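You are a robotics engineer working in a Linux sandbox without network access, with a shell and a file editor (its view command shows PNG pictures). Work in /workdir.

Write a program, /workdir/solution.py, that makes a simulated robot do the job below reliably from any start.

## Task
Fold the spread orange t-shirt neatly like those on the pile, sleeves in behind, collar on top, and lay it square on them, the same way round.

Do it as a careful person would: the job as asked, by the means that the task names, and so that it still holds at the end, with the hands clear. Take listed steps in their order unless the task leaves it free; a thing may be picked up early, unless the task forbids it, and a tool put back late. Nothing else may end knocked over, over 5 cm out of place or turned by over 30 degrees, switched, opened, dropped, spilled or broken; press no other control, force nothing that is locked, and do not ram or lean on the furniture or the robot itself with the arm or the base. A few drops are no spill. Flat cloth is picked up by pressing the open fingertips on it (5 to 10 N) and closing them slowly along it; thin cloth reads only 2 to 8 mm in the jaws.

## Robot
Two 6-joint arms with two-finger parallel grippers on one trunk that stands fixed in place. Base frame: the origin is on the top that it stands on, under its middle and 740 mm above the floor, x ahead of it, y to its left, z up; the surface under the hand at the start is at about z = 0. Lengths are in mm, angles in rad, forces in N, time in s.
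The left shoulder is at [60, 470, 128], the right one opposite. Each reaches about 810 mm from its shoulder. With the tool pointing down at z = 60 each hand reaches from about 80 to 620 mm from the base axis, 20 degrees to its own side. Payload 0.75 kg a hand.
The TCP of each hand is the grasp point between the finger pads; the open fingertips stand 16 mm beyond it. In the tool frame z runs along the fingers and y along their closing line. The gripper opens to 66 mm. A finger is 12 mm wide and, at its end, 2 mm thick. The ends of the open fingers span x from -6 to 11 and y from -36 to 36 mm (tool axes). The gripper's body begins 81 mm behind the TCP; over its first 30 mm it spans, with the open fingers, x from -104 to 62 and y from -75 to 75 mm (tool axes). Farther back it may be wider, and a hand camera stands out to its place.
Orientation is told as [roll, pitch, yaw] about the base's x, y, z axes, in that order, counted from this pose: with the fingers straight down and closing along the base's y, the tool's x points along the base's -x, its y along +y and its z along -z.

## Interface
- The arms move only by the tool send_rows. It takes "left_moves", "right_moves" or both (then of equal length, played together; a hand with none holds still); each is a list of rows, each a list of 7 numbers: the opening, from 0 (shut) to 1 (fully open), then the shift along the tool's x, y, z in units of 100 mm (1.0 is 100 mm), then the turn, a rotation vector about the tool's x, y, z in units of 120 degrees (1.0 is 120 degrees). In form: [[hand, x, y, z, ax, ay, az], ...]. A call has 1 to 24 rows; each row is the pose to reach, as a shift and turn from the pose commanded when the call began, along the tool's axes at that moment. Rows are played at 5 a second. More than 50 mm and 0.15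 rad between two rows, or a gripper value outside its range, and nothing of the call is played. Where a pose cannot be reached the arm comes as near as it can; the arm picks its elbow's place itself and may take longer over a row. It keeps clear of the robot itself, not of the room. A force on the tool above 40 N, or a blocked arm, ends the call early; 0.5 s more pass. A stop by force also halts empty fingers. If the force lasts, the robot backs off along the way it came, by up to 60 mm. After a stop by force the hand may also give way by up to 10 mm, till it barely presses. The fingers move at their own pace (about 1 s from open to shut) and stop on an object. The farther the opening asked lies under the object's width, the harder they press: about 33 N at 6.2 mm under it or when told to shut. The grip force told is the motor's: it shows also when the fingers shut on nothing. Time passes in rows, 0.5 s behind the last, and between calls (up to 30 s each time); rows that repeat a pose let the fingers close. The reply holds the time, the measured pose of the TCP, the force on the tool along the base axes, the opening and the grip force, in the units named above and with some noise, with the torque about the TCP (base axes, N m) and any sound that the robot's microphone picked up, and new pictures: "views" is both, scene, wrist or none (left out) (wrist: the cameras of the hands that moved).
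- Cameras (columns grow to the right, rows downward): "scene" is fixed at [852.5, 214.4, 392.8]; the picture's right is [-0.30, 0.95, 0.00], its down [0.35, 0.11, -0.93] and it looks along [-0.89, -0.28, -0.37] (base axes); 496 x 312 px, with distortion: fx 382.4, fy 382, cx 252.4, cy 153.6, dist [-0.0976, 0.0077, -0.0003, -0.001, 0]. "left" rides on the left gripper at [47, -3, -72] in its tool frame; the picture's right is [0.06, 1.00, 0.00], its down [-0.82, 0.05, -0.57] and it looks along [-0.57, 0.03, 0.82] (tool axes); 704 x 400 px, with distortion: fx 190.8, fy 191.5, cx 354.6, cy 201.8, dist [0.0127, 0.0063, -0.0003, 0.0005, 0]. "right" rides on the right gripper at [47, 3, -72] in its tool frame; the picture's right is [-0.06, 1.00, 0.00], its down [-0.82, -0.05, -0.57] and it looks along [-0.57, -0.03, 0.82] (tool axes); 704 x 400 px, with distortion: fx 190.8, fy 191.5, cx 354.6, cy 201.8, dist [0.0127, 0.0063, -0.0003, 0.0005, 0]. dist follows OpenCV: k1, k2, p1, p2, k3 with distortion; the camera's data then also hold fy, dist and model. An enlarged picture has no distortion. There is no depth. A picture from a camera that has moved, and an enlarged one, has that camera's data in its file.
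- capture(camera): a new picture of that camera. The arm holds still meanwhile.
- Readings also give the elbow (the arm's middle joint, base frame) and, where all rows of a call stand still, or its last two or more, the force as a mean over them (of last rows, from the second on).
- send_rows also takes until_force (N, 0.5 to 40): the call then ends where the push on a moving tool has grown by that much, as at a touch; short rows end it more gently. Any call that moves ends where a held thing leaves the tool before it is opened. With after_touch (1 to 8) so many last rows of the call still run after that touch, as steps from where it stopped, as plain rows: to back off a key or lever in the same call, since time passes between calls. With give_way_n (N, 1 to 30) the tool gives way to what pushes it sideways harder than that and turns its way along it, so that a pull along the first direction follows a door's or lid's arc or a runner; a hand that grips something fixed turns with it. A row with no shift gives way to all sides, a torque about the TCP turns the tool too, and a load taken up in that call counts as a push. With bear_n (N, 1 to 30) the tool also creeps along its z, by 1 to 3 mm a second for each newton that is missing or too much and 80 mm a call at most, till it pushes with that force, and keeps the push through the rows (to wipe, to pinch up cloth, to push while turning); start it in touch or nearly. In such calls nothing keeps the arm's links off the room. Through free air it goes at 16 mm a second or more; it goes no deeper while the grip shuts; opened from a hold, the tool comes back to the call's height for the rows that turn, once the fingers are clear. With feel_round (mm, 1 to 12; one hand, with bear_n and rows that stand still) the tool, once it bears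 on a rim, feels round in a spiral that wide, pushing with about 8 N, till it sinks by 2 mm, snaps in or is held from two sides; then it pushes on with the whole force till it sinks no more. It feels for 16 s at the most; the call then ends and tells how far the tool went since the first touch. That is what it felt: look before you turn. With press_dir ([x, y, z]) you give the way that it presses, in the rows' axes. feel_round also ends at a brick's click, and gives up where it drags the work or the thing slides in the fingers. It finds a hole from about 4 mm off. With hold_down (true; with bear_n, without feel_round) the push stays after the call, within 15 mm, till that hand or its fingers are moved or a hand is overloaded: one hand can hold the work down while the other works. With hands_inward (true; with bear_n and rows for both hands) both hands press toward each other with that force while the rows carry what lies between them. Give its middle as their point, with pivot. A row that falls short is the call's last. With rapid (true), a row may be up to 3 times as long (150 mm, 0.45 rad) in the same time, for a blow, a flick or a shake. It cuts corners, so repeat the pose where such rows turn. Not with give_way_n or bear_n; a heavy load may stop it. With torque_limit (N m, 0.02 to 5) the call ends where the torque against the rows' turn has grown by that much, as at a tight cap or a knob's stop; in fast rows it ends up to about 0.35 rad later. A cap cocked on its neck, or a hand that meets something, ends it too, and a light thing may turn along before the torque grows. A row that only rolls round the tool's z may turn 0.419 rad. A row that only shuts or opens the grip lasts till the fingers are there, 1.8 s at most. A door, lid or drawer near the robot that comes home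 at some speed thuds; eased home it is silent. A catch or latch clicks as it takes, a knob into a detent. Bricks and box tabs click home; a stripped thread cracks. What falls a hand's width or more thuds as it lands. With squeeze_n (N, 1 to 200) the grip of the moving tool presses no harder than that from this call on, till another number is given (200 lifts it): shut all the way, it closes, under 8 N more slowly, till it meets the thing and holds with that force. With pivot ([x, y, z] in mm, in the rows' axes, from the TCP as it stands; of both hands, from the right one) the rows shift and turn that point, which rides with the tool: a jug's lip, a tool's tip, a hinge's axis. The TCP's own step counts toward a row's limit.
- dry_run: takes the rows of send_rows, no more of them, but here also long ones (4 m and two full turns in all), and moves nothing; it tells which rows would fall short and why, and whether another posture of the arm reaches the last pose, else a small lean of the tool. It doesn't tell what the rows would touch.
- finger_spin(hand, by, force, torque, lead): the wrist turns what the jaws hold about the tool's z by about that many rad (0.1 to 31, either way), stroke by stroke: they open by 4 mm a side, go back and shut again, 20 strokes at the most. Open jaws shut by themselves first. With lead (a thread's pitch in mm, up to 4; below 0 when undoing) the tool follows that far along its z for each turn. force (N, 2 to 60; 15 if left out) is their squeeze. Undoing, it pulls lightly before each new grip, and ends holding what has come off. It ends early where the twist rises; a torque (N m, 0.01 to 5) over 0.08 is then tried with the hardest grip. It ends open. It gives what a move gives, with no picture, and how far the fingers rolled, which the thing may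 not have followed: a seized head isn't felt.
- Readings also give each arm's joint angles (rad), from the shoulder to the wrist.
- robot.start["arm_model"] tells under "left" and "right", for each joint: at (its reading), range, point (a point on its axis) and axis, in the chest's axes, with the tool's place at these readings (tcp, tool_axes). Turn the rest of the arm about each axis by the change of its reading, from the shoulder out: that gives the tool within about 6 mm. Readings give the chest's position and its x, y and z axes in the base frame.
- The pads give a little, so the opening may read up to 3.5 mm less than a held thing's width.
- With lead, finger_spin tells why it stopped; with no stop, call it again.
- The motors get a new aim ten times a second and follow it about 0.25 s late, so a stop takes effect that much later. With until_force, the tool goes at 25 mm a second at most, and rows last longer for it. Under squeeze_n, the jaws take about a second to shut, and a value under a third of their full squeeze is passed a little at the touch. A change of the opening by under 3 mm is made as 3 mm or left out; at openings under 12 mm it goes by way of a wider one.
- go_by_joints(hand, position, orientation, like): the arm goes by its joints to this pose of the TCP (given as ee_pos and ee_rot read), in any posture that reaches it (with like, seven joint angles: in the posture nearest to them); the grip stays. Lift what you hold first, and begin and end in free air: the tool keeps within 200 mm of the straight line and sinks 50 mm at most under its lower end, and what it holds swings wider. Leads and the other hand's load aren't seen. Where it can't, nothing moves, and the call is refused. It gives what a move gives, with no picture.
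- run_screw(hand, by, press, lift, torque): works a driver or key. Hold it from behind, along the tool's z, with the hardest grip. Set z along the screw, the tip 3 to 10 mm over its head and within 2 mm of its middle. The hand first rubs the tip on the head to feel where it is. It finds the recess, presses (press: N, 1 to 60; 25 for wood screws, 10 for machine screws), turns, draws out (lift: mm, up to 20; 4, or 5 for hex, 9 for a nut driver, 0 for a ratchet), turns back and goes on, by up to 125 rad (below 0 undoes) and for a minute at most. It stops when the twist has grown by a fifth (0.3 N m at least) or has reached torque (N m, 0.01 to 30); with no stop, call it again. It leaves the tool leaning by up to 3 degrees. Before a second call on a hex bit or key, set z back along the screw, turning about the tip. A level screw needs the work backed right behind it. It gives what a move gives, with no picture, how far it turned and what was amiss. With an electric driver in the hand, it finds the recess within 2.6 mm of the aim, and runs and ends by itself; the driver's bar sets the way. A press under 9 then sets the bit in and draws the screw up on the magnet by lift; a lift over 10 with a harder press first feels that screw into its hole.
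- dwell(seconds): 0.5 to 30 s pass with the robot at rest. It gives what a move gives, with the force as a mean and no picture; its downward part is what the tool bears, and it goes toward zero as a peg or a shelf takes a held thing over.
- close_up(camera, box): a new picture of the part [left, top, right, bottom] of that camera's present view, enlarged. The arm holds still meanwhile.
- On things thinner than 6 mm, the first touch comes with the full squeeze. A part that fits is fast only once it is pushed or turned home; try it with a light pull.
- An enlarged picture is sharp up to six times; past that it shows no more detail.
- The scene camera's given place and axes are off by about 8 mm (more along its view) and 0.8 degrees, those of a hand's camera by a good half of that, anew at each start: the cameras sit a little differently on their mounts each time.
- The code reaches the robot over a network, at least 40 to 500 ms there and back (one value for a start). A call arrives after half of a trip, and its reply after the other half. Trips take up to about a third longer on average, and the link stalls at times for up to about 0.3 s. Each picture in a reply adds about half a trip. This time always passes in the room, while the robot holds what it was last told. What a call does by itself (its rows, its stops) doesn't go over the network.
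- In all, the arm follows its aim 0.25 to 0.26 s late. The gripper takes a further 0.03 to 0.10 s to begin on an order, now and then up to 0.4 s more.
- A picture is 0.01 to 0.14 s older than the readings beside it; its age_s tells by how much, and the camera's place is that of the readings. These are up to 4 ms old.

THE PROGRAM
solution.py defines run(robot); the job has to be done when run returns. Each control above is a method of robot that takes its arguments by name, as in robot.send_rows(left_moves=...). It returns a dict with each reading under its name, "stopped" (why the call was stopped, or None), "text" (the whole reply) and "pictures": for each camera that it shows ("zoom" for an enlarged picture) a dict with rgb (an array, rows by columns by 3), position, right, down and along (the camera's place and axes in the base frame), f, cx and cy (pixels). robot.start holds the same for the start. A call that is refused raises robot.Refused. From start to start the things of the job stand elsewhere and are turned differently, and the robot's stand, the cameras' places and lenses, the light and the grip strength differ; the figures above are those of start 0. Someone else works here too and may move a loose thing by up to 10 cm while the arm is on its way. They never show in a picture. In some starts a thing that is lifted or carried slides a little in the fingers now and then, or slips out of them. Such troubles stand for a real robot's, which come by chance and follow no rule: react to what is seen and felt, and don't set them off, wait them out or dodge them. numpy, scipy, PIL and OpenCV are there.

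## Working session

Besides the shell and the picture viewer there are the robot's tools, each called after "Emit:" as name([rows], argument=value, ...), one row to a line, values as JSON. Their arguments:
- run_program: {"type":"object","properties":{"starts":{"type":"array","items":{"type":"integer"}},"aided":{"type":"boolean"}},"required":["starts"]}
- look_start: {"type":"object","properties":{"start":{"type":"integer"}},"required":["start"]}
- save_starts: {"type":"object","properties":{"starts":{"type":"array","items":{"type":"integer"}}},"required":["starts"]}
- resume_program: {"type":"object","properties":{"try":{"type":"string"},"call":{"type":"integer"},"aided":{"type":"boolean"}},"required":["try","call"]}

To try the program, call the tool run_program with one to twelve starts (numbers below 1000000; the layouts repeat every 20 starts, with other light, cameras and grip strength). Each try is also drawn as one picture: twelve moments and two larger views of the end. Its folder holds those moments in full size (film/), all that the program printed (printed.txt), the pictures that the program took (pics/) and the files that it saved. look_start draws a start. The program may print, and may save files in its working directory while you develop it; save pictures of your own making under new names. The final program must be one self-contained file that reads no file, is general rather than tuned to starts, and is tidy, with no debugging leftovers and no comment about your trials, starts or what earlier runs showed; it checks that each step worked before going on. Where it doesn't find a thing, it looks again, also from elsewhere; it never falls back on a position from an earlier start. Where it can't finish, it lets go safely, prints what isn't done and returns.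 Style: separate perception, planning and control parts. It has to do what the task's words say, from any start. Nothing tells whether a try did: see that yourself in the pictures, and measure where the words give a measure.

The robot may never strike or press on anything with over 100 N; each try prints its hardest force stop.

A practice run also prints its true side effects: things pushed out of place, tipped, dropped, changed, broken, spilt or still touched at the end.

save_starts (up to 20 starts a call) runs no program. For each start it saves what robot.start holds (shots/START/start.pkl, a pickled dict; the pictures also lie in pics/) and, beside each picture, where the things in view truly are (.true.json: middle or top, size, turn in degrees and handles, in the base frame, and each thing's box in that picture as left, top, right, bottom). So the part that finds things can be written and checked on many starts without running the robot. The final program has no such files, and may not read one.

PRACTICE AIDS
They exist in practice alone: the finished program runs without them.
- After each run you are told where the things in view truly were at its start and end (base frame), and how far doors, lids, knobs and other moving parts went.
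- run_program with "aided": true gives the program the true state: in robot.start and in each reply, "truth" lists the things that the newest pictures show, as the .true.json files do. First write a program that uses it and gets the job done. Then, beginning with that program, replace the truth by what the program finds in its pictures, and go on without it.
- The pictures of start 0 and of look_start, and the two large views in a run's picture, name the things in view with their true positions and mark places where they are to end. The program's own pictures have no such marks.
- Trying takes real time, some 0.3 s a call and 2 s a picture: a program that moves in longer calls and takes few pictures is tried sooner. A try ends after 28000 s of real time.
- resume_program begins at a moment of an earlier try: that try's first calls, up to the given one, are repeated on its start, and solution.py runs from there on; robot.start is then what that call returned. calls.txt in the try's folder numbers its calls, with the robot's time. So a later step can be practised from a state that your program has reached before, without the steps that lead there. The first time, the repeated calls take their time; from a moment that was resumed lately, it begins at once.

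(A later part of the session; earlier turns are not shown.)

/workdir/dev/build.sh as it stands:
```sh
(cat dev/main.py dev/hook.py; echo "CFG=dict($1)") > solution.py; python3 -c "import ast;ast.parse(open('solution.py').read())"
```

```bash
cd /workdir; wc -l dev/main.py dev/hook.py dev/build.sh dev/plantest.py; cat dev/main.py | head -520
```

```text
  837 dev/main.py
   63 dev/hook.py
    1 dev/build.sh
   34 dev/plantest.py
  935 total
"""Fold the spread t-shirt like those on the pile and lay it square on them.

The shirt lies back up. It is slid round so that both hands reach each side, the sides
and sleeves are folded in, and the collar half is folded over the hem half. The packet,
now face up, is slid beside the pile and drawn onto it by its side.

Lengths are in mm, angles in rad and places in the base frame.
"""
from collections import namedtuple

import cv2
import numpy as np
from scipy.ndimage import map_coordinates
from scipy.optimize import least_squares
from scipy.spatial.transform import Rotation

SIDE = {"left": 1, "right": -1}
UP = np.array([0.0, 0.0, 1.0])
FINGERS_DOWN = np.diag([-1.0, 1.0, -1.0])
TCP_TO_TIP = 16.0
FULL_OPENING = 66.0


class Trouble(Exception):
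    """A step did not work out."""


# ======================================================================== geometry

def turn_by(vector):
    return cv2.Rodrigues(np.asarray(vector, float))[0]


def turn_between(a, b):
    """Rotation vector, in the axes a, that turns them into the axes b."""
    return Rotation.from_matrix(a.T @ b).as_rotvec()


def wrap(angle):
    return (angle + np.pi) % (2 * np.pi) - np.pi


def heading(direction):
    return np.arctan2(direction[1], direction[0])


def at_height(xy, z=0.0):
    return np.array([xy[0], xy[1], z], float)


def tool_axes(yaw, pitch=0.0, lean=(0.0, 0.0)):
    """Fingers down, pitched about their closing line, then leant to point toward `lean`."""
    return (turn_by([lean[1], -lean[0], 0]) @ turn_by(yaw * UP) @ FINGERS_DOWN
            @ turn_by([0, -pitch, 0]))


class Pose(namedtuple("Pose", "tip axes")):
    """The point between the fingertips, and the tool's axes as columns."""

    def shifted(self, by):
        return Pose(self.tip + by, self.axes)

    def toward(self, other, share):
        return Pose(self.tip + share * (other.tip - self.tip),
                    self.axes @ turn_by(share * turn_between(self.axes, other.axes)))

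    def rows_to(self, other, step):
        shift = other.tip - self.tip - TCP_TO_TIP * (other.axes - self.axes)[:, 2]
        turn = turn_between(self.axes, other.axes)
        return 1 + int(max(np.linalg.norm(shift) / step, np.linalg.norm(turn) * 330 / step))


class Frame:
    """A shirt's place on the table: u runs from the neck to the hem, v across."""

    def __init__(self, origin, angle):
        self.origin, self.angle = np.asarray(origin, float), angle
        self.u = np.array([np.cos(angle), np.sin(angle)])
        self.v = np.array([-self.u[1], self.u[0]])

    @classmethod
    def placing(cls, local, point, angle):
        """The frame at this angle that has its point `local` at `point`."""
        return cls(point - cls((0, 0), angle).world(local), angle)

    def world(self, local):
        return self.origin + np.asarray(local, float) @ np.array([self.u, self.v])

    def local(self, world):
        return (np.asarray(world, float) - self.origin) @ np.array([self.u, self.v]).T


class Arm:
    """One arm's kinematics, with the errors of its joint readings and camera mount."""

    USUAL_ERRORS = np.r_[np.radians([0, 0.5, -0.35, 0, -0.7, 0]), np.zeros(6)]
    ERROR_SPREAD = np.r_[np.radians([0.8, 0.4, 0.5, 2, 1.6, 2]), [5] * 3, np.radians([0.5] * 3)]

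    def __init__(self, model, chest):
        self.shoulder, elbow, wrist = np.array(model["point"])[[1, 3, 5]] + chest
        self.upper = np.linalg.norm(elbow - self.shoulder)
        self.fore = np.linalg.norm(wrist - elbow)
        self.hand = np.linalg.norm(np.array(model["tcp"]) + chest - wrist) + TCP_TO_TIP
        self.errors = self.USUAL_ERRORS

    def forward(self, joints):
        waist, shoulder, elbow, roll, bend, spin = joints
        upper = turn_by(waist * UP) @ turn_by([0, shoulder, 0])
        fore = upper @ turn_by([0, elbow, 0])
        axes = fore @ turn_by(roll * UP) @ turn_by([0, bend, 0]) @ turn_by(spin * UP)
        return Pose(self.shoulder + (self.upper * upper + self.fore * fore + self.hand * axes) @ UP, axes)

    def inverse(self, pose):
        wrist = pose.tip - self.hand * pose.axes[:, 2] - self.shoulder
        a, b = self.upper, self.fore
        elbow = np.arccos(np.clip((wrist @ wrist - a * a - b * b) / (2 * a * b), -1, 1))
        shoulder = (np.arctan2(np.hypot(*wrist[:2]), wrist[2])
                    - np.arctan2(b * np.sin(elbow), a + b * np.cos(elbow)))
        rest = (turn_by(heading(wrist) * UP) @ turn_by([0, shoulder + elbow, 0])).T @ pose.axes
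        return np.array([heading(wrist), shoulder, elbow, heading(rest[:, 2]),
                         np.arccos(np.clip(rest[2, 2], -1, 1)), np.arctan2(rest[2, 1], -rest[2, 0])])

    def reaches(self, pose):
        """Whether the pose keeps off the joints' ends, a stretched arm and a straight wrist."""
        _, shoulder, elbow, roll, bend, spin = self.inverse(pose) - self.errors[:6]
        return (shoulder < 1.36 and 0.4 < elbow < 2.8 and 0.25 < bend < 2.12
                and max(abs(roll), abs(spin)) < 2.95)


# ====================================================================== perception

# Proportions of half a t-shirt: neck, collar, shoulder, sleeve, armpit and hem.
HALF_SHIRT = np.array([(0, 0), (-4, 29), (-16, 54), (-4, 68), (31, 154), (96, 264),
                       (190, 204), (173, 167), (436, 166), (436, 0)], float)
# Where the fingers hide a hand camera's view, in tangents of the viewing angle.
SHUT_FINGERS = [(-0.2, -0.3), (0.2, -0.3), (0.65, -0.04), (1.1, 0.04), (1.3, 1.2),
                (-1.3, 1.2), (-1.1, 0.04), (-0.65, -0.04)]
OPEN_FINGERS = [(-0.5, -0.33), (0.5, -0.33), (2, -0.2), (2, 1.2), (-2, 1.2), (-2, -0.2)]
MAP_CORNER, MAP_SIZE = np.array([-60.0, -600.0]), np.array([800.0, 1200.0])


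class Shape(namedtuple("Shape", "half folded width length height")):
    """A shirt with the sides in `folded` (-1, 1) turned in to `width`, cut to `length`."""

    @property
    def top(self):
        return self.half[:, 0].min()

    @property
    def middle(self):
        return np.array([self.top + self.length / 2, 0])

    def outline(self):
        end, edge = self.top + self.length, self.width / 2
        shoulder = np.interp(edge, self.half[3:6, 1], self.half[3:6, 0])
        spread = np.vstack([self.half[:-2], (end, self.half[-2, 1])])
        folded = np.vstack([self.half[:4], (shoulder, edge), (end, edge)])
        first, second = (folded if side in self.folded else spread for side in (1, -1))
        return np.vstack([first, second[:0:-1] * [1, -1]])


class Garment(namedtuple("Garment", "shape frame contour")):
    """A shirt or a pile as seen: the fitted shape, its place and the real contour in it."""

    @property
    def centre(self):
        return self.frame.world(self.shape.middle)

    def side_at(self, u, side):
        """How far the cloth reaches to one side at this distance from the neck."""
        away = np.abs(self.contour[:, 0] - u)
        return np.max(side * self.contour[away < away.min() + 8, 1])

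    def misfit(self):
        """How far the contour strays from the fitted shape."""
        return np.percentile(np.abs(outline_distance(self.contour, self.shape.outline())), 98)


class View:
    """A hand camera's picture, sorted into orange cloth (1), table (-1) and unknown (0)."""

    def __init__(self, arm, reading, picture, shut):
        self.arm, self.joints = arm, arm.inverse(reading)
        self.mount = Pose(reading.axes.T @ (picture["position"] - reading.tip),
                          reading.axes.T @ np.array([picture[k] for k in ("right", "down", "along")]).T)
        self.focus = np.array([picture["f"], picture.get("fy", picture["f"])])
        self.centre = np.array([picture["cx"], picture["cy"]])
        self.lens = np.array(picture.get("dist", np.zeros(5)), float)

        rgb = cv2.GaussianBlur(np.asarray(picture["rgb"], np.float32), (0, 0), 0.8)
        red, green, blue = rgb.transpose(2, 0, 1)
        warmth = (red - 0.75 * green - 0.25 * blue) / (rgb.max(axis=2) + 12)
        # Colours pale as they get brighter, so the limits close in on grey.
        cloth = warmth > np.interp(green, [100, 200, 230, 255], [0.22, 0.10, 0.06, 0.01])
        table = warmth < np.interp(green, [170, 255], [-0.03, -0.003])
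        self.kind = cloth.astype(np.float32) - table
        fingers = np.array(SHUT_FINGERS if shut else OPEN_FINGERS) * self.focus + self.centre
        cv2.fillPoly(self.kind, [fingers.astype(np.int32)], 0)
        edge, outward = self._edge_pixels(warmth)
        self.edge_rays = self._rays(np.vstack([edge, edge + outward]))

    def _edge_pixels(self, warmth):
        """Pixels where cloth meets table, and the way toward the table at each."""
        steps = np.arange(-4, 4.1, 0.5)
        found = [np.zeros((0, 4))]
        for line in cv2.findContours((warmth > 0).astype(np.uint8), cv2.RETR_LIST, cv2.CHAIN_APPROX_NONE)[0]:
            if len(line) < 40:
                continue
            line = line[:, 0].astype(float)
            along = (np.roll(line, -4, axis=0) - np.roll(line, 4, axis=0))[::4]
            outward = along[:, ::-1] * [-1, 1] / (np.linalg.norm(along, axis=1, keepdims=True) + 1e-9)
            across = (line[::4, None] + outward[:, None] * steps[:, None]).transpose(2, 0, 1)[::-1]
            kind = map_coordinates(self.kind, across, order=0)
            profile = map_coordinates(warmth, across, order=1, mode="nearest")
            inside, outside = profile[:, :3].mean(1, keepdims=True), profile[:, -3:].mean(1, keepdims=True)
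            share = np.clip((profile - outside) / np.maximum(inside - outside, 1e-6), 0, 1)
            edge = line[::4] + outward * (share.sum(1, keepdims=True) - len(steps) / 2) / 2
            found.append(np.c_[edge, outward][(kind[:, 1] > 0) & (kind[:, -2] < 0)])
        return np.hsplit(np.vstack(found), 2)

    def _stretch(self, tangents):
        square = np.minimum((tangents ** 2).sum(axis=-1, keepdims=True), 8)
        return 1 + self.lens[0] * square + self.lens[1] * square ** 2

    def _rays(self, pixels):
        seen = tangents = (pixels - self.centre) / self.focus
        for _ in range(12):
            tangents = seen / self._stretch(tangents)
        return np.c_[tangents, np.ones(len(pixels))]

    def camera(self):
        tool = self.arm.forward(self.joints + self.arm.errors[:6])
        return (tool.tip + tool.axes @ (self.mount.tip + self.arm.errors[6:9]),
                tool.axes @ turn_by(self.arm.errors[9:]) @ self.mount.axes)

    def edges_at(self, z):
        """The cloth's edge points if they lie at height z, and their outward directions."""
        place, axes = self.camera()
        rays = self.edge_rays @ axes.T
        edge, beyond = np.vsplit(place[:2] + rays[:, :2] * (z - place[2]) / np.minimum(rays[:, 2:], -0.05), 2)
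        return edge, (beyond - edge) / (np.linalg.norm(beyond - edge, axis=1, keepdims=True) + 1e-9)

    def map_at(self, z, cell):
        """What the picture shows of the level z, as a map indexed [y, x]."""
        place, axes = self.camera()
        x, y = np.meshgrid(*(np.arange(a, a + b, cell) for a, b in zip(MAP_CORNER, MAP_SIZE)))
        seen = (np.dstack([x, y, np.full_like(x, z)]) - place) @ axes
        tangents = seen[..., :2] / np.maximum(seen[..., 2:], 1)
        pixels = (tangents * self._stretch(tangents) * self.focus + self.centre).astype(np.float32)
        steep = np.hypot(x - place[0], y - place[1]) < 2 * (place[2] - z)
        return cv2.remap(self.kind, pixels, None, cv2.INTER_NEAREST) * steep


def outline_distance(points, outline, outward=None):
    """Distance of points outside (+) or inside (-) an outline, from sides facing their way."""
    sides = np.roll(outline, -1, axis=0) - outline
    lengths = np.linalg.norm(sides, axis=1) + 1e-9
    along = sides / lengths[:, None]
    normals = along[:, ::-1] * [-1, 1]
    across = points @ normals.T - (outline * normals).sum(axis=1)
    ahead = points @ along.T - (outline * along).sum(axis=1)
    distance = np.hypot(across, ahead - np.clip(ahead, 0, lengths))
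    if outward is not None:
        distance = distance + 200 * np.maximum(0.6 - outward @ normals.T, 0)
    nearest = np.arange(len(points)), distance.argmin(axis=1)
    return np.copysign(distance[nearest], across[nearest])


def edge_misses(views, shape, frame):
    """How far each edge ray passes from the garment, taken as a slab of the shape's height."""
    misses = []
    for z in {2.5, shape.height}:
        points, outward = (np.vstack(part) for part in zip(*(view.edges_at(z) for view in views)))
        misses.append(outline_distance(points, frame.world(shape.outline()), outward))
    return np.min(misses, axis=0)


def robust_fit(misses, count, scales):
    """Unknowns, each in units of its expected spread, that bring most misses to zero."""
    unknowns = np.zeros(count)
    for scale in scales:
        def cost(x):
            miss = misses(x)
            return np.r_[miss / np.sqrt(1 + (miss / scale) ** 2) / 2, x]
        unknowns = least_squares(cost, unknowns, max_nfev=12, ftol=1e-4).x
    return unknowns


def search(views, shape, angles, near=None, cell=5.0):
    """The frame in which the shape best covers cloth with table round it, and a score up to 1."""
    seen = np.sign(sum(view.map_at(shape.height / 2, cell) for view in views)).astype(np.float32)
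    outline = shape.outline() - shape.middle
    radius = int(np.linalg.norm(outline, axis=1).max() / cell) + 8
    rows, columns = np.indices(seen.shape)
    places = MAP_CORNER + cell * np.dstack([columns, rows])
    allowed = 1 if near is None else np.linalg.norm(places - near, axis=2) < 140
    best = (None, -np.inf)
    for angle in angles:
        inside = np.zeros((2 * radius + 1,) * 2, np.float32)
        cv2.fillPoly(inside, [np.rint(Frame((0, 0), angle).world(outline) / cell + radius).astype(np.int32)], 1)
        border = cv2.dilate(inside, cv2.getStructuringElement(cv2.MORPH_ELLIPSE, (13, 13))) - inside
        pattern = (inside / inside.sum() - border / border.sum()) / 2
        score = cv2.filter2D(seen, -1, pattern, borderType=cv2.BORDER_CONSTANT) * allowed
        if score.max() > best[1]:
            best = (Frame.placing(shape.middle, places.reshape(-1, 2)[score.argmax()], angle), score.max())
    return best


def calibrate(views, arms, frame):
    """Fit the arms' errors and the spread shirt's outline to many views of it.

    Returns the shape, its frame and the share of each view's nearby edges that agree.
    """
    def apply(x):
        for arm, errors in zip(arms, x[:24].reshape(2, 12)):
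            arm.errors = Arm.USUAL_ERRORS + errors * Arm.ERROR_SPREAD
        half = HALF_SHIRT * (1 + 0.04 * x[27:29])
        half[1:-1] += 2 * x[29:].reshape(-1, 2)
        return spread_shape(half), Frame(frame.origin + 40 * x[24:26], frame.angle + 0.15 * x[26])

    found = robust_fit(lambda x: edge_misses(views, *apply(x)), 25 + HALF_SHIRT.size, (50, 20, 6, 2))
    shape, frame = apply(found)
    misses = [np.abs(edge_misses([view], shape, frame)) for view in views]
    return shape, frame, np.array([(np.sum(m < 3) + 1) / (np.sum(m < 40) + 5) for m in misses])


def spread_shape(half):
    return Shape(half, (), 2 * half[-2, 1], np.ptp(half[:, 0]), 2.5)


def measure(views, shape, frame, give):
    """Fit a garment's place, letting its width, length and height give by about so much."""
    centre = frame.world(shape.middle)

    def apply(x):
        width, length, height = np.array(shape[2:]) + x[3:] * give
        sized = shape._replace(width=width, length=length, height=height)
        return sized, Frame.placing(sized.middle, centre + 30 * x[:2], frame.angle + 0.15 * x[2])

    fitted = apply(robust_fit(lambda x: edge_misses(views, *apply(x)), 6, (25, 10)))
    return Garment(*fitted, contour_of(views, *fitted))


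def contour_of(views, shape, frame, cell=2.0):
    """The border, in the frame, of the patch of cloth that lies there."""
    maps = np.array([view.map_at(shape.height / 2, cell) for view in views])
    cloth = ((maps.max(axis=0) > 0) & (maps.min(axis=0) >= 0)).astype(np.uint8)
    expected = np.zeros_like(cloth)
    cv2.fillPoly(expected, [np.rint((frame.world(shape.outline()) - MAP_CORNER) / cell).astype(np.int32)], 1)
    cloth |= expected & (maps.min(axis=0) >= 0)
    cloth = cv2.morphologyEx(cloth, cv2.MORPH_OPEN, np.ones((3, 3), np.uint8))
    patches = cv2.connectedComponents(cloth, connectivity=4)[1]
    overlap = np.bincount(patches[(expected & cloth) > 0], minlength=1)
    if not overlap.any():
        raise Trouble("no cloth is seen where it should lie")
    border = cv2.findContours((patches == overlap.argmax()).astype(np.uint8),
                              cv2.RETR_EXTERNAL, cv2.CHAIN_APPROX_NONE)[0][0]
    return frame.local(MAP_CORNER + cell * border[:, 0])


def still_there(views, garment):
    """Whether close views show cloth and table where they were seen before."""
    cell = 4.0
    before = np.zeros(np.ceil(MAP_SIZE[::-1] / cell).astype(int), np.uint8)
    cv2.fillPoly(before, [np.rint((garment.frame.world(garment.contour) - MAP_CORNER) / cell).astype(np.int32)], 1)
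    depth = cell * (cv2.distanceTransform(before, cv2.DIST_L2, 3) - cv2.distanceTransform(1 - before, cv2.DIST_L2, 3))
    band = (np.abs(depth) > 10) & (np.abs(depth) < 26)
    votes = np.concatenate([(view.map_at(garment.shape.height / 2, cell) * depth)[band] for view in views])
    return np.sum(votes < 0) <= 10 + 0.1 * np.count_nonzero(votes)


# ======================================================================== planning

ACROSS_AT, ACROSS = np.array([325.0, 55.0]), -np.pi / 2
LENGTHWISE_AT, LENGTHWISE = np.array([380.0, 0.0]), np.pi
ROLL = 29.0          # cloth that the bend of the last fold takes up
PILE_GAP = 55.0      # room for a finger between the packet and the pile
DRAW_SLACK = 18.0    # how far a pinched side gives before the packet follows

# How a fold is made: opening and force of the pinch, least pitch of the tools, height
# of the arc against its half width, lean and height at its end, how far the hands pull
# apart, and how far the opened fingers then stroke on.
FoldStyle = namedtuple("FoldStyle", "opening force pitch arch lean height spread stroke")
SIDE_FOLD = FoldStyle(43, 5, 0.0, 0.7, 0.95, 22, 0, 30)
HALF_FOLD = FoldStyle(43, 8, 0.5, 0.6, 0.7, 28, 3, 30)

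# One hand's part in moving cloth: where it comes down open and where it has shut, the
# poses that carry the cloth, and those that leave it.
Carry = namedtuple("Carry", "touch shut path leave")


def least_tilt(arm, plan, start=0.0):
    """The smallest tilt with which the arm reaches every pose that plan(tilt) lists."""
    for tilt in np.arange(start, 0.95, 0.05):
        if all(arm.reaches(pose) for pose in plan(tilt)):
            return tilt
    raise Trouble("the cloth is out of the arms' reach")


def view_pose(arm, target, yaw, distance, pitch, lean=(0.0, 0.0)):
    """A pose from which the hand camera sees a point of the table above its fingers."""
    outward = (target - arm.shoulder[:2]) / np.linalg.norm(target - arm.shoulder[:2])

    def plan(tilt):
        axes = tool_axes(yaw, pitch, lean + tilt * outward)
        return [Pose(at_height(target) + axes @ [0.14 * distance - 47, 0, 88 - distance], axes)]
    return plan(least_tilt(arm, plan))[0]


def overview(arms, target, turn=0.0):
    """Poses from which both hands look at a place from opposite sides."""
    return {hand: view_pose(arms[hand], target + [0, 50 * side], (turn - 1.5) * side, 430, 0.3)
            for hand, side in SIDE.items()}


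def survey_poses(arms, centre):
    """Views of the spread shirt from postures that differ in every joint."""
    stations = [((-120, 130), 0.9, 260, 0.0, 0.0), ((0, 130), 0.0, 400, 0.1, 0.0),
                ((-60, 110), 1.5, 330, 0.3, 0.45), ((170, 140), 2.1, 260, 0.1, 0.0),
                ((-80, 120), 1.5, 280, 0.35, -0.45), ((0, 50), 1.5, 430, 0.3, 0.0)]
    return [{hand: view_pose(arms[hand], centre + [x, y * side], -yaw * side, distance, pitch, (lean, 0))
             for hand, side in SIDE.items()} for (x, y), yaw, distance, pitch, lean in stations]


def pile_poses(arms, hand, target):
    """Two views of the pile by the hand that reaches it, the other hand out of the way."""
    rest = {other: Pose(np.array([300.0, 250.0 * side, 200.0]), tool_axes(-side))
            for other, side in SIDE.items() if other != hand}
    side = SIDE[hand]
    return [{hand: view_pose(arms[hand], target, 0.0, 450, 0.2), **rest},
            {hand: view_pose(arms[hand], target, -1.5 * side, 400, -0.15, (0.1, 0))}]


def plan_slide(arms, garment, contacts, centre, angle):
    """Paths for fingertips that press on the cloth and carry it along the table."""
    turn = np.clip(wrap(angle - garment.frame.angle), -1.8, 1.8)
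    between = np.mean(list(contacts.values()), axis=0)

    def pose(hand, share, pitch):
        frame = Frame.placing(garment.shape.middle, garment.centre + share * (centre - garment.centre),
                              garment.frame.angle + share * turn)
        taut = contacts[hand] + 0.025 * min(1, 6 * share) * (contacts[hand] - between)
        return Pose(at_height(frame.world(taut)), tool_axes((share - 0.5) * turn - SIDE[hand] * np.pi / 4, pitch))

    count = max(4, *(pose(hand, 0, 0).rows_to(pose(hand, 1, 0), 26) for hand in contacts))

    def path(hand, pitch):
        return [pose(hand, share, pitch) for share in np.linspace(0, 1, count + 1)]

    pitch = max(least_tilt(arms[hand], lambda p: [q.shifted(z * UP) for q in path(hand, p) for z in (-15, 70)])
                for hand in contacts)
    return {hand: path(hand, pitch) for hand in contacts}


def plan_fold(arms, grips, out, style):
    """Turn a flap over against the direction `out`. grips: hand -> (point held, its travel)."""
    between = np.mean([point for point, _ in grips.values()], axis=0)

    def carry(hand, pitch):
        point, travel = grips[hand]
        apart = np.array([-out[1], out[0]])
        apart *= np.sign(apart @ (point - between))

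        def pose(share):
            xy = point - out * travel * (1 - np.cos(np.pi * share)) / 2 + apart * style.spread * min(1, 4 * share)
            z = style.arch * travel / 2 * np.sin(np.pi * share) + style.height * share
            return Pose(at_height(xy, z), tool_axes(heading(-apart), pitch, out * style.lean * min(1, 1.2 * share)))

        stroked = pose(1).shifted(at_height(-out * style.stroke))
        return Carry(pose(0).shifted(at_height(out * style.opening / 2)), pose(0),
                     [pose(share) for share in np.linspace(0, 1, 16)[1:]],
                     [pose(1).toward(stroked, 0.5), stroked, stroked.shifted(25 * UP), stroked.shifted(60 * UP)])

    pitch = max(least_tilt(arms[hand], lambda p: poses_of(carry(hand, p)), style.pitch) for hand in grips)
    return {hand: carry(hand, pitch) for hand in grips}


def poses_of(carry):
    return [carry.touch.shifted(70 * UP), carry.touch.shifted(-15 * UP), *carry.path, *carry.leave]


def plan_side_fold(arms, shirt, side, width):
    """The left hand takes the sleeve's end, the right hand the hem's corner."""
    sleeve_u, sleeve_v = shirt.contour[np.argmax(side * shirt.contour[:, 1])] * [1, side]
    hem_u = shirt.shape.top + shirt.shape.length - 35
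    held = {"left": (sleeve_u + 8, sleeve_v - 48, 11), "right": (hem_u, shirt.side_at(hem_u, side) - 33, 1)}
    grips = {hand: (shirt.frame.world((u, side * v)), 2 * (v - width / 2 - ease)) for hand, (u, v, ease) in held.items()}
    return plan_fold(arms, grips, side * shirt.frame.v, SIDE_FOLD)


def plan_half_fold(arms, strip, length):
    """Both hands take the shoulders and lay them over the hem."""
    depth = 73
    u = strip.shape.top + depth
    travel = 2 * (length - depth) + ROLL
    grips = {hand: (strip.frame.world((u, -side * (strip.side_at(u, -side) - 22))), travel)
             for hand, side in SIDE.items()}
    return plan_fold(arms, grips, -strip.frame.u, HALF_FOLD)


def open_side(pile):
    """The direction from the pile to its long side that faces the middle of the table."""
    return pile.frame.v * np.sign(pile.frame.v @ (LENGTHWISE_AT - pile.centre))


def plan_draw(arms, hand, packet, pile, opening):
    """Pinch the packet's side, lift it while the far side trails, and lay it on the pile."""
    back = open_side(pile)
    side = -np.sign(packet.frame.v @ back)
    held = packet.shape.middle + [0, side * (packet.side_at(packet.shape.middle[0], side) - 30)]
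    start = packet.frame.world(held)
    end = pile.centre + Frame((0, 0), pile.frame.angle).world(held - packet.shape.middle) - DRAW_SLACK * back
    brink = pile.centre + 15 * back
    high, low = pile.shape.height + 100, pile.shape.height + 14
    yaw = heading(back) + SIDE[hand] * np.pi / 2

    def carry(pitch):
        def pose(xy, z, lean):
            return Pose(at_height(xy, z), tool_axes(yaw, pitch, lean * back))
        path = [pose(start - 15 * s * back, high * s, 0.15 * (1 - s)) for s in np.linspace(0, 1, 7)[1:]]
```

```bash
cd /workdir; sed -n 520,840p dev/main.py
```

```text
        path = [pose(start - 15 * s * back, high * s, 0.15 * (1 - s)) for s in np.linspace(0, 1, 7)[1:]]
        path += [path[-1].toward(pose(brink, high, 0), s) for s in np.linspace(0, 1, 9)[1:]]
        path += [pose(brink + s * (end - brink), high + (low - high) * s ** 1.1, 0.3 * s)
                 for s in np.linspace(0, 1, 11)[1:]]
        return Carry(pose(start - back * opening / 2, 0, 0.15), pose(start, 0, 0.15), path,
                     [path[-1].shifted(at_height(-10 * k * back, 22 * k)) for k in (1, 2, 3)])

    return {hand: carry(least_tilt(arms[hand], lambda p: poses_of(carry(p))))}


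# ========================================================================= control

class Hands:
    """Moves the fingertips to true poses, allowing for the arms' errors and friction."""

    FRICTION_LAG = np.array([0.001, 0.011, 0.010, 0.005, 0.005, 0.0035])

    def __init__(self, robot):
        self.robot, self.reply = robot, robot.start
        chest = np.array(robot.start["chest position"])
        self.arms = {hand: Arm(robot.start["arm_model"][hand], chest) for hand in SIDE}
        self.command = {hand: self.reading(hand) for hand in SIDE}
        self.joints = {hand: self.arms[hand].inverse(self.command[hand]) for hand in SIDE}
        self.lag = {hand: np.zeros(6) for hand in SIDE}
        self.opening = {hand: self.gap(hand) for hand in SIDE}
        self.has_pressed = dict.fromkeys(SIDE, False)

    def reading(self, hand):
        axes = Rotation.from_euler("xyz", self.reply[hand + "_ee_rot"]).as_matrix() @ FINGERS_DOWN
        return Pose(self.reply[hand + "_ee_pos"] + TCP_TO_TIP * axes[:, 2], axes)

    def gap(self, hand):
        return self.reply[hand + "_finger_gap"]

    def holds(self, hand):
        return self.gap(hand) > 0.9

    def pose(self, hand):
        """The true pose that the hand was last sent to."""
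        return self.arms[hand].forward(self.joints[hand] + self.arms[hand].errors[:6])

    def _command_for(self, hand, pose):
        arm = self.arms[hand]
        joints = arm.inverse(pose) - arm.errors[:6]
        self.lag[hand] = np.clip(self.lag[hand] + (joints - self.joints[hand]) / 2,
                                 -self.FRICTION_LAG, self.FRICTION_LAG)
        self.joints[hand] = joints
        return arm.forward(joints + self.lag[hand])

    def follow(self, paths, openings=None, press=None, pictures=False):
        """Go through equally long lists of poses, with an opening for each step if given."""
        rows, last = [], self.command
        for k, poses in enumerate(zip(*paths.values())):
            step = {hand: self._command_for(hand, pose) for hand, pose in zip(paths, poses)}
            if openings is not None:
                self.opening.update(dict.fromkeys(paths, openings[k]))
            count = max(last[hand].rows_to(step[hand], 47) for hand in paths)
            rows += [{hand: (last[hand].toward(step[hand], (i + 1) / count), self.opening[hand]) for hand in paths}
                     for i in range(count)]
            last = step
        for first in range(0, len(rows), 24):
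            options = {"views": "wrist"} if pictures and first + 24 >= len(rows) else {}
            if press:
                down = np.mean([-self.command[hand].axes[2] for hand in paths], axis=0)
                options.update(bear_n=press, press_dir=down.tolist())
            self._send(rows[first:first + 24], options)
        for hand in paths:
            if not press:
                self._track_command(hand)
            self.has_pressed[hand] = bool(press)

    def _send(self, rows, options):
        for hand in rows[0]:
            begin = self.command[hand]
            options[hand + "_moves"] = [
                np.r_[np.clip(opening / FULL_OPENING, 0, 1),
                      (begin.axes.T @ (pose.tip - TCP_TO_TIP * pose.axes[:, 2] - begin.tip) + TCP_TO_TIP * UP) / 100,
                      turn_between(begin.axes, pose.axes) / np.radians(120)].tolist()
                for pose, opening in (row[hand] for row in rows)]
        self.reply = self.robot.send_rows(**options)
        cut_short = self.reply["stopped"] or "out of reach" in self.reply["text"]
        for hand, (pose, _) in rows[-1].items():
            self.command[hand] = self.reading(hand) if cut_short else pose
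            if cut_short:
                self.joints[hand] = self.arms[hand].inverse(self.command[hand])
        if cut_short:
            raise Trouble(f"a move was cut short ({self.reply['stopped'] or 'out of reach'})")

    def _track_command(self, hand):
        """Rows count from the robot's own command, which drifts, and sinks when it presses."""
        seen, meant = self.reading(hand), self.arms[hand].forward(self.joints[hand])
        trust = np.array([0.25, 0.25, 1.0 if self.has_pressed[hand] else 0.25])
        tip, axes = self.command[hand]
        self.command[hand] = Pose(tip + trust * (seen.tip - meant.tip),
                                  axes @ turn_by(0.25 * turn_between(meant.axes, seen.axes)))

    def move(self, goals, opening=None, step=38, pictures=False):
        starts = {hand: self.pose(hand) for hand in goals}
        count = max(starts[hand].rows_to(goals[hand], step) for hand in goals)
        shares = [(k + 1) / count for k in range(count)] + [1] * pictures
        self.follow({hand: [starts[hand].toward(goals[hand], s) for s in shares] for hand in goals},
                    None if opening is None else [opening] * len(shares), pictures=pictures)

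    def look(self, goals, opening=3.0):
        self.move(goals, opening, pictures=True)
        return [View(self.arms[hand], self.reading(hand), self.reply["pictures"][hand], self.gap(hand) < 10)
                for hand in goals]

    def press_down(self, poses, surface):
        """Bring the fingertips down onto cloth that is so thick when pressed."""
        self.move({hand: pose.shifted(surface * UP) for hand, pose in poses.items()}, step=18)

    def rise(self, which, by=60.0):
        self.move({hand: self.pose(hand).shifted(by * UP) for hand in which})

    def let_go(self):
        """Open the hands that are low over the table and lift them clear."""
        low = [hand for hand in SIDE if self.pose(hand).tip[2] < 160]
        if low:
            self.follow({hand: [self.pose(hand)] * 4 for hand in low}, [45] * 4)
            self.rise(low, 70)


class Job:
    """The steps of the job, each of them checked by a new look."""

    def __init__(self, robot):
        self.hands = Hands(robot)
        self.arms = self.hands.arms
        self.shirt = self.pile = None

    @property
    def pile_hand(self):
        return "left" if self.pile.centre[1] > 0 else "right"

    # ---- looking

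    def survey(self):
        """Find the spread shirt and use it to calibrate the arms and their cameras."""
        guess = spread_shape(HALF_SHIRT)
        for target in ([350, 60], [330, 150], [330, -60]):
            views = self.hands.look(overview(self.arms, np.array(target, float)))
            frame, score = search(views, guess, np.arange(-np.pi, np.pi, 0.1))
            if score < 0.3:
                continue
            for poses in survey_poses(self.arms, frame.world(guess.middle)):
                views += self.hands.look(poses)
            frame, _ = search(views, guess, np.arange(-np.pi, np.pi, 0.1))
            shape, frame, agreement = calibrate(views, list(self.arms.values()), frame)
            if np.sort(agreement)[1] > 0.6:
                self.shirt = Garment(shape, frame, contour_of(views, shape, frame))
                return
        raise Trouble("the spread shirt was not found")

    def find_pile(self):
        half, _, width, length, _ = self.shirt.shape
        guess = Shape(half, (-1, 1), 0.57 * width, length / 2, 40.0)
        views = []
        for x, y in ((400, 320), (250, 250), (450, 430)):
            views += self.hands.look({hand: view_pose(self.arms[hand], (x, y * side), 0.0, 450, 0.2)
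                                      for hand, side in SIDE.items()})
            frame, score = search(views, guess, np.arange(-np.pi, np.pi, 0.1))
            if score > 0.6:
                self.pile = Garment(guess, frame, guess.outline())
                views = self.views_of_pile()
                both_ways = [measure(views, guess, Frame.placing(guess.middle, self.pile.centre, frame.angle + turn),
                                     (20, 20, 20)) for turn in (0, np.pi)]
                self.pile = max(both_ways, key=lambda g: np.sum(np.abs(edge_misses(views, g.shape, g.frame)) < 3))
                return
        raise Trouble("the pile was not found")

    def views_of_pile(self):
        return [self.hands.look(poses)[0] for poses in pile_poses(self.arms, self.pile_hand, self.pile.centre)]

    def look_at_pile(self):
        for _ in range(3):
            views, before = self.views_of_pile(), self.pile
            frame, score = search(views, before.shape, before.frame.angle + np.arange(-0.6, 0.61, 0.1), before.centre)
            self.pile = measure(views, before.shape, frame, (0, 0, 0))
            if score > 0.6 and np.linalg.norm(self.pile.centre - before.centre) < 25:
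                return
        raise Trouble("the pile was lost from sight")

    def look_at_shirt(self, shape=None, frame=None):
        """Measure the shirt anew, expecting this shape near this frame."""
        shape, frame = shape or self.shirt.shape, frame or self.shirt.frame
        give = (15, 15, 0) if shape.folded else (0, 0, 0)
        for turn in (0.0, 0.3, -0.3):
            centre = frame.world(shape.middle)
            views = self.hands.look(overview(self.arms, centre, turn))
            frame, score = search(views, shape, frame.angle + np.arange(-0.6, 0.61, 0.1), centre)
            if score > 0.5 and np.linalg.norm(frame.world(shape.middle) - centre) < 50:
                self.shirt = measure(views, shape, frame, give)
                return
        raise Trouble("the shirt was lost from sight")

    # ---- handling

    def come_down(self, poses, opening):
        """Set the open fingertips on the shirt, unless it has been moved meanwhile."""
        above = {hand: pose.shifted(70 * UP) for hand, pose in poses.items()}
        if not still_there(self.hands.look(above, opening), self.shirt):
            return False
        self.hands.press_down(poses, 0.3 * self.shirt.shape.height)
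        return True

    def slide(self, contacts, centre, angle, within, within_angle, opening):
        """Slide the shirt over the table until it lies at this place and angle."""
        for tries_left in range(4, -1, -1):
            if (np.linalg.norm(self.shirt.centre - centre) < within
                    and abs(wrap(angle - self.shirt.frame.angle)) < within_angle):
                return
            if not tries_left:
                raise Trouble("the shirt does not slide into place")
            paths = plan_slide(self.arms, self.shirt, contacts, centre, angle)
            frame = self.shirt.frame
            if self.come_down({hand: path[0] for hand, path in paths.items()}, opening):
                lift = 0.3 * self.shirt.shape.height * UP
                self.hands.follow({hand: [p.shifted(lift) for p in path[:1] * 3 + path] for hand, path in paths.items()},
                                  press=4.5)
                self.hands.rise(paths)
                frame = Frame.placing(self.shirt.shape.middle, centre,
                                      frame.angle + np.clip(wrap(angle - frame.angle), -1.8, 1.8))
            self.look_at_shirt(frame=frame)

    def pinch(self, carries, opening, force):
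        """Press on the cloth and shut the fingers along it; tell whether every hand has it."""
        if not self.come_down({hand: carry.touch for hand, carry in carries.items()}, opening):
            return False
        lift = 0.3 * self.shirt.shape.height * UP
        shares = np.r_[np.zeros(5), np.linspace(0, 1, 7), 1]
        self.hands.follow({hand: [carry.touch.toward(carry.shut, s).shifted(lift) for s in shares]
                           for hand, carry in carries.items()}, opening * (1 - shares), press=force)
        if all(self.hands.holds(hand) for hand in carries):
            return True
        self.hands.let_go()
        return False

    def carry(self, carries, press=None):
        self.hands.follow({hand: carry.path[:5] for hand, carry in carries.items()})
        self.hands.follow({hand: carry.path[5:] for hand, carry in carries.items()})
        if press:
            self.hands.follow({hand: carry.path[-1:] * 3 for hand, carry in carries.items()}, press=press)
        paths = {hand: carry.path[-1:] * 3 + carry.leave for hand, carry in carries.items()}
        self.hands.follow(paths, [32] * 10)

    def fold_side(self, side):
        width = self.pile.shape.width
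        for _ in range(3):
            carries = plan_side_fold(self.arms, self.shirt, side, width)
            if self.pinch(carries, SIDE_FOLD.opening, SIDE_FOLD.force):
                self.carry(carries)
                shape = self.shirt.shape
                self.look_at_shirt(shape._replace(folded=shape.folded + (side,), width=width, height=shape.height + 3))
                return
            self.look_at_shirt()
        raise Trouble("the side could not be picked up")

    # ---- steps

    def turn_across(self):
        _, _, width, length, _ = self.shirt.shape
        contacts = {"left": np.array([0.29 * length, 0.36 * width]), "right": np.array([0.62 * length, -0.36 * width])}
        self.slide(contacts, ACROSS_AT, ACROSS, 20, 0.1, FULL_OPENING)

    def fold_near_side(self):
        self.fold_side(-1)

    def fold_far_side(self):
        self.fold_side(1)

    def turn_lengthwise(self):
        _, _, width, length, _ = self.shirt.shape
        contacts = {"left": np.array([0.22 * length, -0.27 * width]), "right": np.array([0.78 * length, 0.27 * width])}
        self.slide(contacts, LENGTHWISE_AT, LENGTHWISE, 20, 0.08, 53)

    def fold_in_half(self):
        length = self.pile.shape.length - 3
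        for _ in range(3):
            carries = plan_half_fold(self.arms, self.shirt, length)
            if self.pinch(carries, HALF_FOLD.opening, HALF_FOLD.force):
                self.carry(carries)
                shape, frame, _ = self.shirt
                neck = frame.world((2 * (shape.top + length) + ROLL, 0))
                self.look_at_shirt(shape._replace(length=length, height=16.0), Frame(neck, frame.angle + np.pi))
                return
            self.look_at_shirt()
        raise Trouble("the shoulders could not be picked up")

    def bring_alongside(self):
        self.look_at_pile()
        beside = self.pile.centre + open_side(self.pile) * ((self.pile.shape.width + self.shirt.shape.width) / 2 + PILE_GAP)
        self.slide({self.pile_hand: self.shirt.shape.middle}, beside, self.pile.frame.angle, 14, 0.06, FULL_OPENING)

    def lay_on_pile(self):
        for _ in range(3):
            carries = plan_draw(self.arms, self.pile_hand, self.shirt, self.pile, 53)
            if self.pinch(carries, 53, 8):
                self.carry(carries, press=3)
                shape = self.pile.shape
                self.stack = measure(self.views_of_pile(), shape._replace(height=shape.height + 16), self.pile.frame, (20, 20, 20))
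                return
            self.look_at_shirt()
        raise Trouble("the folded shirt could not be picked up")


STEPS = ["survey", "find_pile", "turn_across", "fold_near_side", "fold_far_side", "turn_lengthwise", "fold_in_half",
         "bring_alongside", "lay_on_pile"]


def run(robot):
    job = Job(robot)
    try:
        for step in STEPS:
            getattr(job, step)()
    except (Trouble, robot.Refused) as trouble:
        job.hands.let_go()
        print(f"Not done: {trouble}.")
```

```bash
cd /workdir; cat dev/hook.py; cat dev/build.sh; cat dev/plantest.py; cat dev/m.py; ls runs | tail -8
```

```text
# ---------------------------------------------------------------- development hook
import pickle, time, traceback
_LOG = []; _TR = {}; _DUMP = []; _SC = {}
def _p(*a): _LOG.append(' '.join(str(np.round(x, 1).tolist()) if isinstance(x, (np.ndarray, float, np.floating)) else str(x) for x in a))
def _note(r):
    for t in r.get('truth') or []:
        if t['name'] == 'orange t-shirt': _TR['shirt'] = t
        elif 'folded' in t['name'] and t['centre'][2] > 20: _TR['pile'] = t
def _desc(g): return f"c {np.round(g.centre,1)} neck {np.round(g.frame.origin,1)} a {np.degrees(wrap(g.frame.angle)):.1f} WLH {np.round(g.shape[2:],1)} misfit {g.misfit():.1f} ext {np.round(g.contour.min(0))} {np.round(g.contour.max(0))}"
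def _truth():
    t = _TR.get('shirt', {})
    _p('   TRUTH', {k: np.round(v).astype(int).tolist() for k, v in t.items() if k in ('corners', 'own_corners', 'neck', 'top_z')}, 'pile', _TR.get('pile', {}).get('centre'), _TR.get('pile', {}).get('yaw'))
def _wrapm(cls, name, after):
    f = getattr(cls, name)
    def g(self, *a, **k):
        try: return f(self, *a, **k)
        finally: after(self, *a, **k)
    setattr(cls, name, g)
def _sent(H, rows, o):
    r = H.reply; _note(r)
    for h in rows[0]:
        m = H.arms[h].forward(H.joints[h]); s = H.reading(h)
        _p(f"  {r['t']:.1f}", h[0], len(rows), 'P' if 'bear_n' in o else '-', H.pose(h).tip, 'err', s.tip - m.tip, 'F', r[h + '_force'], 'gap', r[h + '_finger_gap'], r['stopped'] or '')
    for l in r['text'].split('\n'):
        if not l.startswith(('t:', 'left_', 'right_', 'chest', 'left joints', 'right joints', 'truth')): _p('   >>', l[:300])
_wrapm(Hands, '_send', _sent)
def _wrapf(name, show):
    f = globals()[name]
    def g(*a, **k):
        t = time.process_time(); r = f(*a, **k); _p(name, show(r), 'cpu', time.process_time() - t); return r
    globals()[name] = g
_wrapf('search', lambda r: f"{np.round(r[0].origin)} {r[0].angle:.2f} score {r[1]:.2f}")
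_wrapf('measure', _desc)
_wrapf('still_there', str)
_wrapf('calibrate', lambda r: f"{np.round(r[0].half).astype(int).tolist()} {np.round(r[1].origin,1)} {np.degrees(r[1].angle):.1f} agree {np.round(r[2],2).tolist()}")
def _zoom(robot, c, r=200):
    p = _SC; R = np.array([p['right'], p['down'], p['along']]); q = (np.array([[c[0] + x, c[1] + y, z] for x in (-r, r) for y in (-r, r) for z in (0, 70)]) - p['position']) @ R.T
    uv = q[:, :2] / q[:, 2:] * p['f'] + [p['cx'], p['cy']]; a = np.clip(uv.min(0), 0, [470, 290]); b = np.clip(uv.max(0), a + 20, [495, 311])
    _note(robot.close_up(camera='scene', box=[int(a[0]), int(a[1]), int(b[0]), int(b[1])]))
def _state(job): return dict(err={h: a.errors.tolist() for h, a in job.arms.items()}, **{k: g and (g.shape.half.tolist(), *g.shape[1:2], *map(float, g.shape[2:]), g.frame.origin.tolist(), float(g.frame.angle)) for k, g in (('shirt', job.shirt), ('pile', job.pile))})
def run(robot):
    try:
        if 'STATE' in CFG: robot.start.setdefault('arm_model', CFG['AM'])
        _note(robot.start)
        _SC.update(robot.start.get('pictures', {}).get('scene') or robot.capture(camera='scene')['pictures']['scene'])
        job = Job(robot)
        if 'STATE' in CFG:
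            s = CFG['STATE']
            for h in SIDE: job.arms[h].errors = np.array(s['err'][h])
            for k in ('shirt', 'pile'):
                sh = Shape(np.array(s[k][0]), *s[k][1:5]); setattr(job, k, Garment(sh, Frame(*s[k][5:]), sh.outline()))
            job.look_at_shirt()
        if 'pre' in CFG: CFG['pre'](job)
        for step in STEPS[CFG.get('first', 0):CFG.get('last')]:
            _p('==', step); getattr(job, step)()
            if CFG.get('zoom', 1) and step not in STEPS[:3]: _zoom(robot, (job.pile if step == STEPS[-1] else job.shirt).centre, 200 if job.shirt.shape.length > 300 else 125)
            _truth(); _DUMP.append((step, job.hands.reply['t'], _state(job), dict(_TR)))
    except Exception:
        _p(traceback.format_exc()); print(traceback.format_exc()[-200:])
    finally:
        open('log.txt', 'w').write('\n'.join(_LOG) + '\n'); pickle.dump(_DUMP, open('dump.pkl', 'wb'))
(cat dev/main.py dev/hook.py; echo "CFG=dict($1)") > solution.py; python3 -c "import ast;ast.parse(open('solution.py').read())"
import sys,pickle,json; sys.path.insert(0,'dev')
import main; from main import *
np.set_printoptions(precision=2,suppress=True,linewidth=200)
s=pickle.load(open('shots/0/start.pkl','rb')); arms={h:Arm(s['arm_model'][h],np.array(s['chest position'])) for h in SIDE}
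T=[]; lt=main.least_tilt
def least(*a):
    try: r=lt(*a)
    except Trouble: r=9.
    T.append(round(float(r),2)); return r
main.least_tilt=least
B=np.array([[x,y,z] for x in np.linspace(-104,62,6) for y in np.linspace(-1,1,5)*(75 if x>-45 else 30) for z in(-97,-127,-160)]+[[0,y,z] for y in(-30,30) for z in(0,-50,-200)])
def clear(a,b): return np.linalg.norm((a.tip+B@a.axes.T)[:,None]-(b.tip+B@b.axes.T),axis=2).min()
def seq(P):
    return [int(min(clear(a['left'].toward(b['left'],f),a['right'].toward(b['right'],f)) for f in np.linspace(0.1,1,8))) for a,b in zip(P,P[1:])]
def show(n,*a): print(n,*a,'tilt',T[:]); T.clear()
sh=spread_shape(HALF_SHIRT)
def G(sh,c,a):
    o=sh.outline(); o=np.vstack([np.linspace(p,q,40) for p,q in zip(o,np.roll(o,-1,0))]); return Garment(sh,Frame.placing(sh.middle,np.array(c,float),a),o)
def sl(name,g,con,c,a):
    p=plan_slide(arms,g,con,np.array(c,float),a); show(name,min(seq([overview(arms,g.centre)]+[dict(zip(p,q)) for q in zip(*p.values())]+[overview(arms,np.array(c,float))])) if len(con)>1 else '')
def fo(name,g,C): show(name,min(seq([overview(arms,g.centre)]+[dict(zip(C,q)) for q in zip(*[poses_of(c) for c in C.values()])]+[overview(arms,g.centre)])))
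if __name__=='__main__':
  for c in((397,55),(358,167),(338,110),(392,120)):
    c=np.array(c,float); P=[overview(arms,np.array([350,60.]))]+survey_poses(arms,c); show(c,seq(P))
    sl('across',G(sh,c,.1),{'left':np.array([130,120.]),'right':np.array([280,-120.])},ACROSS_AT,ACROSS)
  for d in((0,0,0),(15,15,.08),(15,-15,-.08),(-15,15,.08),(-15,-15,-.08)):
    g=G(sh,ACROSS_AT+d[:2],ACROSS+d[2])
    for side in(-1,1): fo(f'side {side}',g,plan_side_fold(arms,g,side,189))
    g=G(sh._replace(folded=(-1,1),width=189),LENGTHWISE_AT+d[:2],LENGTHWISE+d[2]); fo('half',g,plan_half_fold(arms,g,226))
  sl('len',G(g.shape,ACROSS_AT,ACROSS),{'left':np.array([100,-50.]),'right':np.array([350,50.])},LENGTHWISE_AT,LENGTHWISE)
  for c in((437,-297),(437,-347),(500,-297),(360,-297)):
    pile=G(g.shape._replace(length=229,height=42),c,0); P=pile_poses(arms,'right',pile.centre); show('pile',[p['right'].tip for p in P])
    k=G(pile.shape,pile.centre+[0,244],0); plan_draw(arms,'right',k,pile,53); o=overview(arms,k.centre); show('draw',clear(*o.values()))
  o=overview(arms,np.array([250,0.])); show('packet',clear(*o.values()),[p.tip for p in o.values()])
import sys,cv2,numpy as np
# m.py out cols width files...
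out,cols,w=sys.argv[1],int(sys.argv[2]),int(sys.argv[3])
ims=[]
for f in sys.argv[4:]:
    im=cv2.imread(f); h=int(im.shape[0]*w/im.shape[1]); im=cv2.resize(im,(w,h),interpolation=cv2.INTER_AREA if w<im.shape[1] else cv2.INTER_CUBIC)
    lab='/'.join(f.split('/')[-3:]).replace('/pics','').replace('.png','').replace('runs/','')
    cv2.putText(im,lab,(3,13),0,0.42,(0,0,0),3);cv2.putText(im,lab,(3,13),0,0.42,(0,255,255),1); ims.append(im)
H=max(i.shape[0] for i in ims)
ims=[np.pad(i,((0,H-i.shape[0]),(0,0),(0,0))) for i in ims]
while len(ims)%cols: ims.append(np.zeros_like(ims[0]))
cv2.imwrite(out,np.vstack([np.hstack(ims[k:k+cols]) for k in range(0,len(ims),cols)]))
016_start13
016_start16
016_start2
016_start5
016_start6
016_start7
017_start2
017_start6
```

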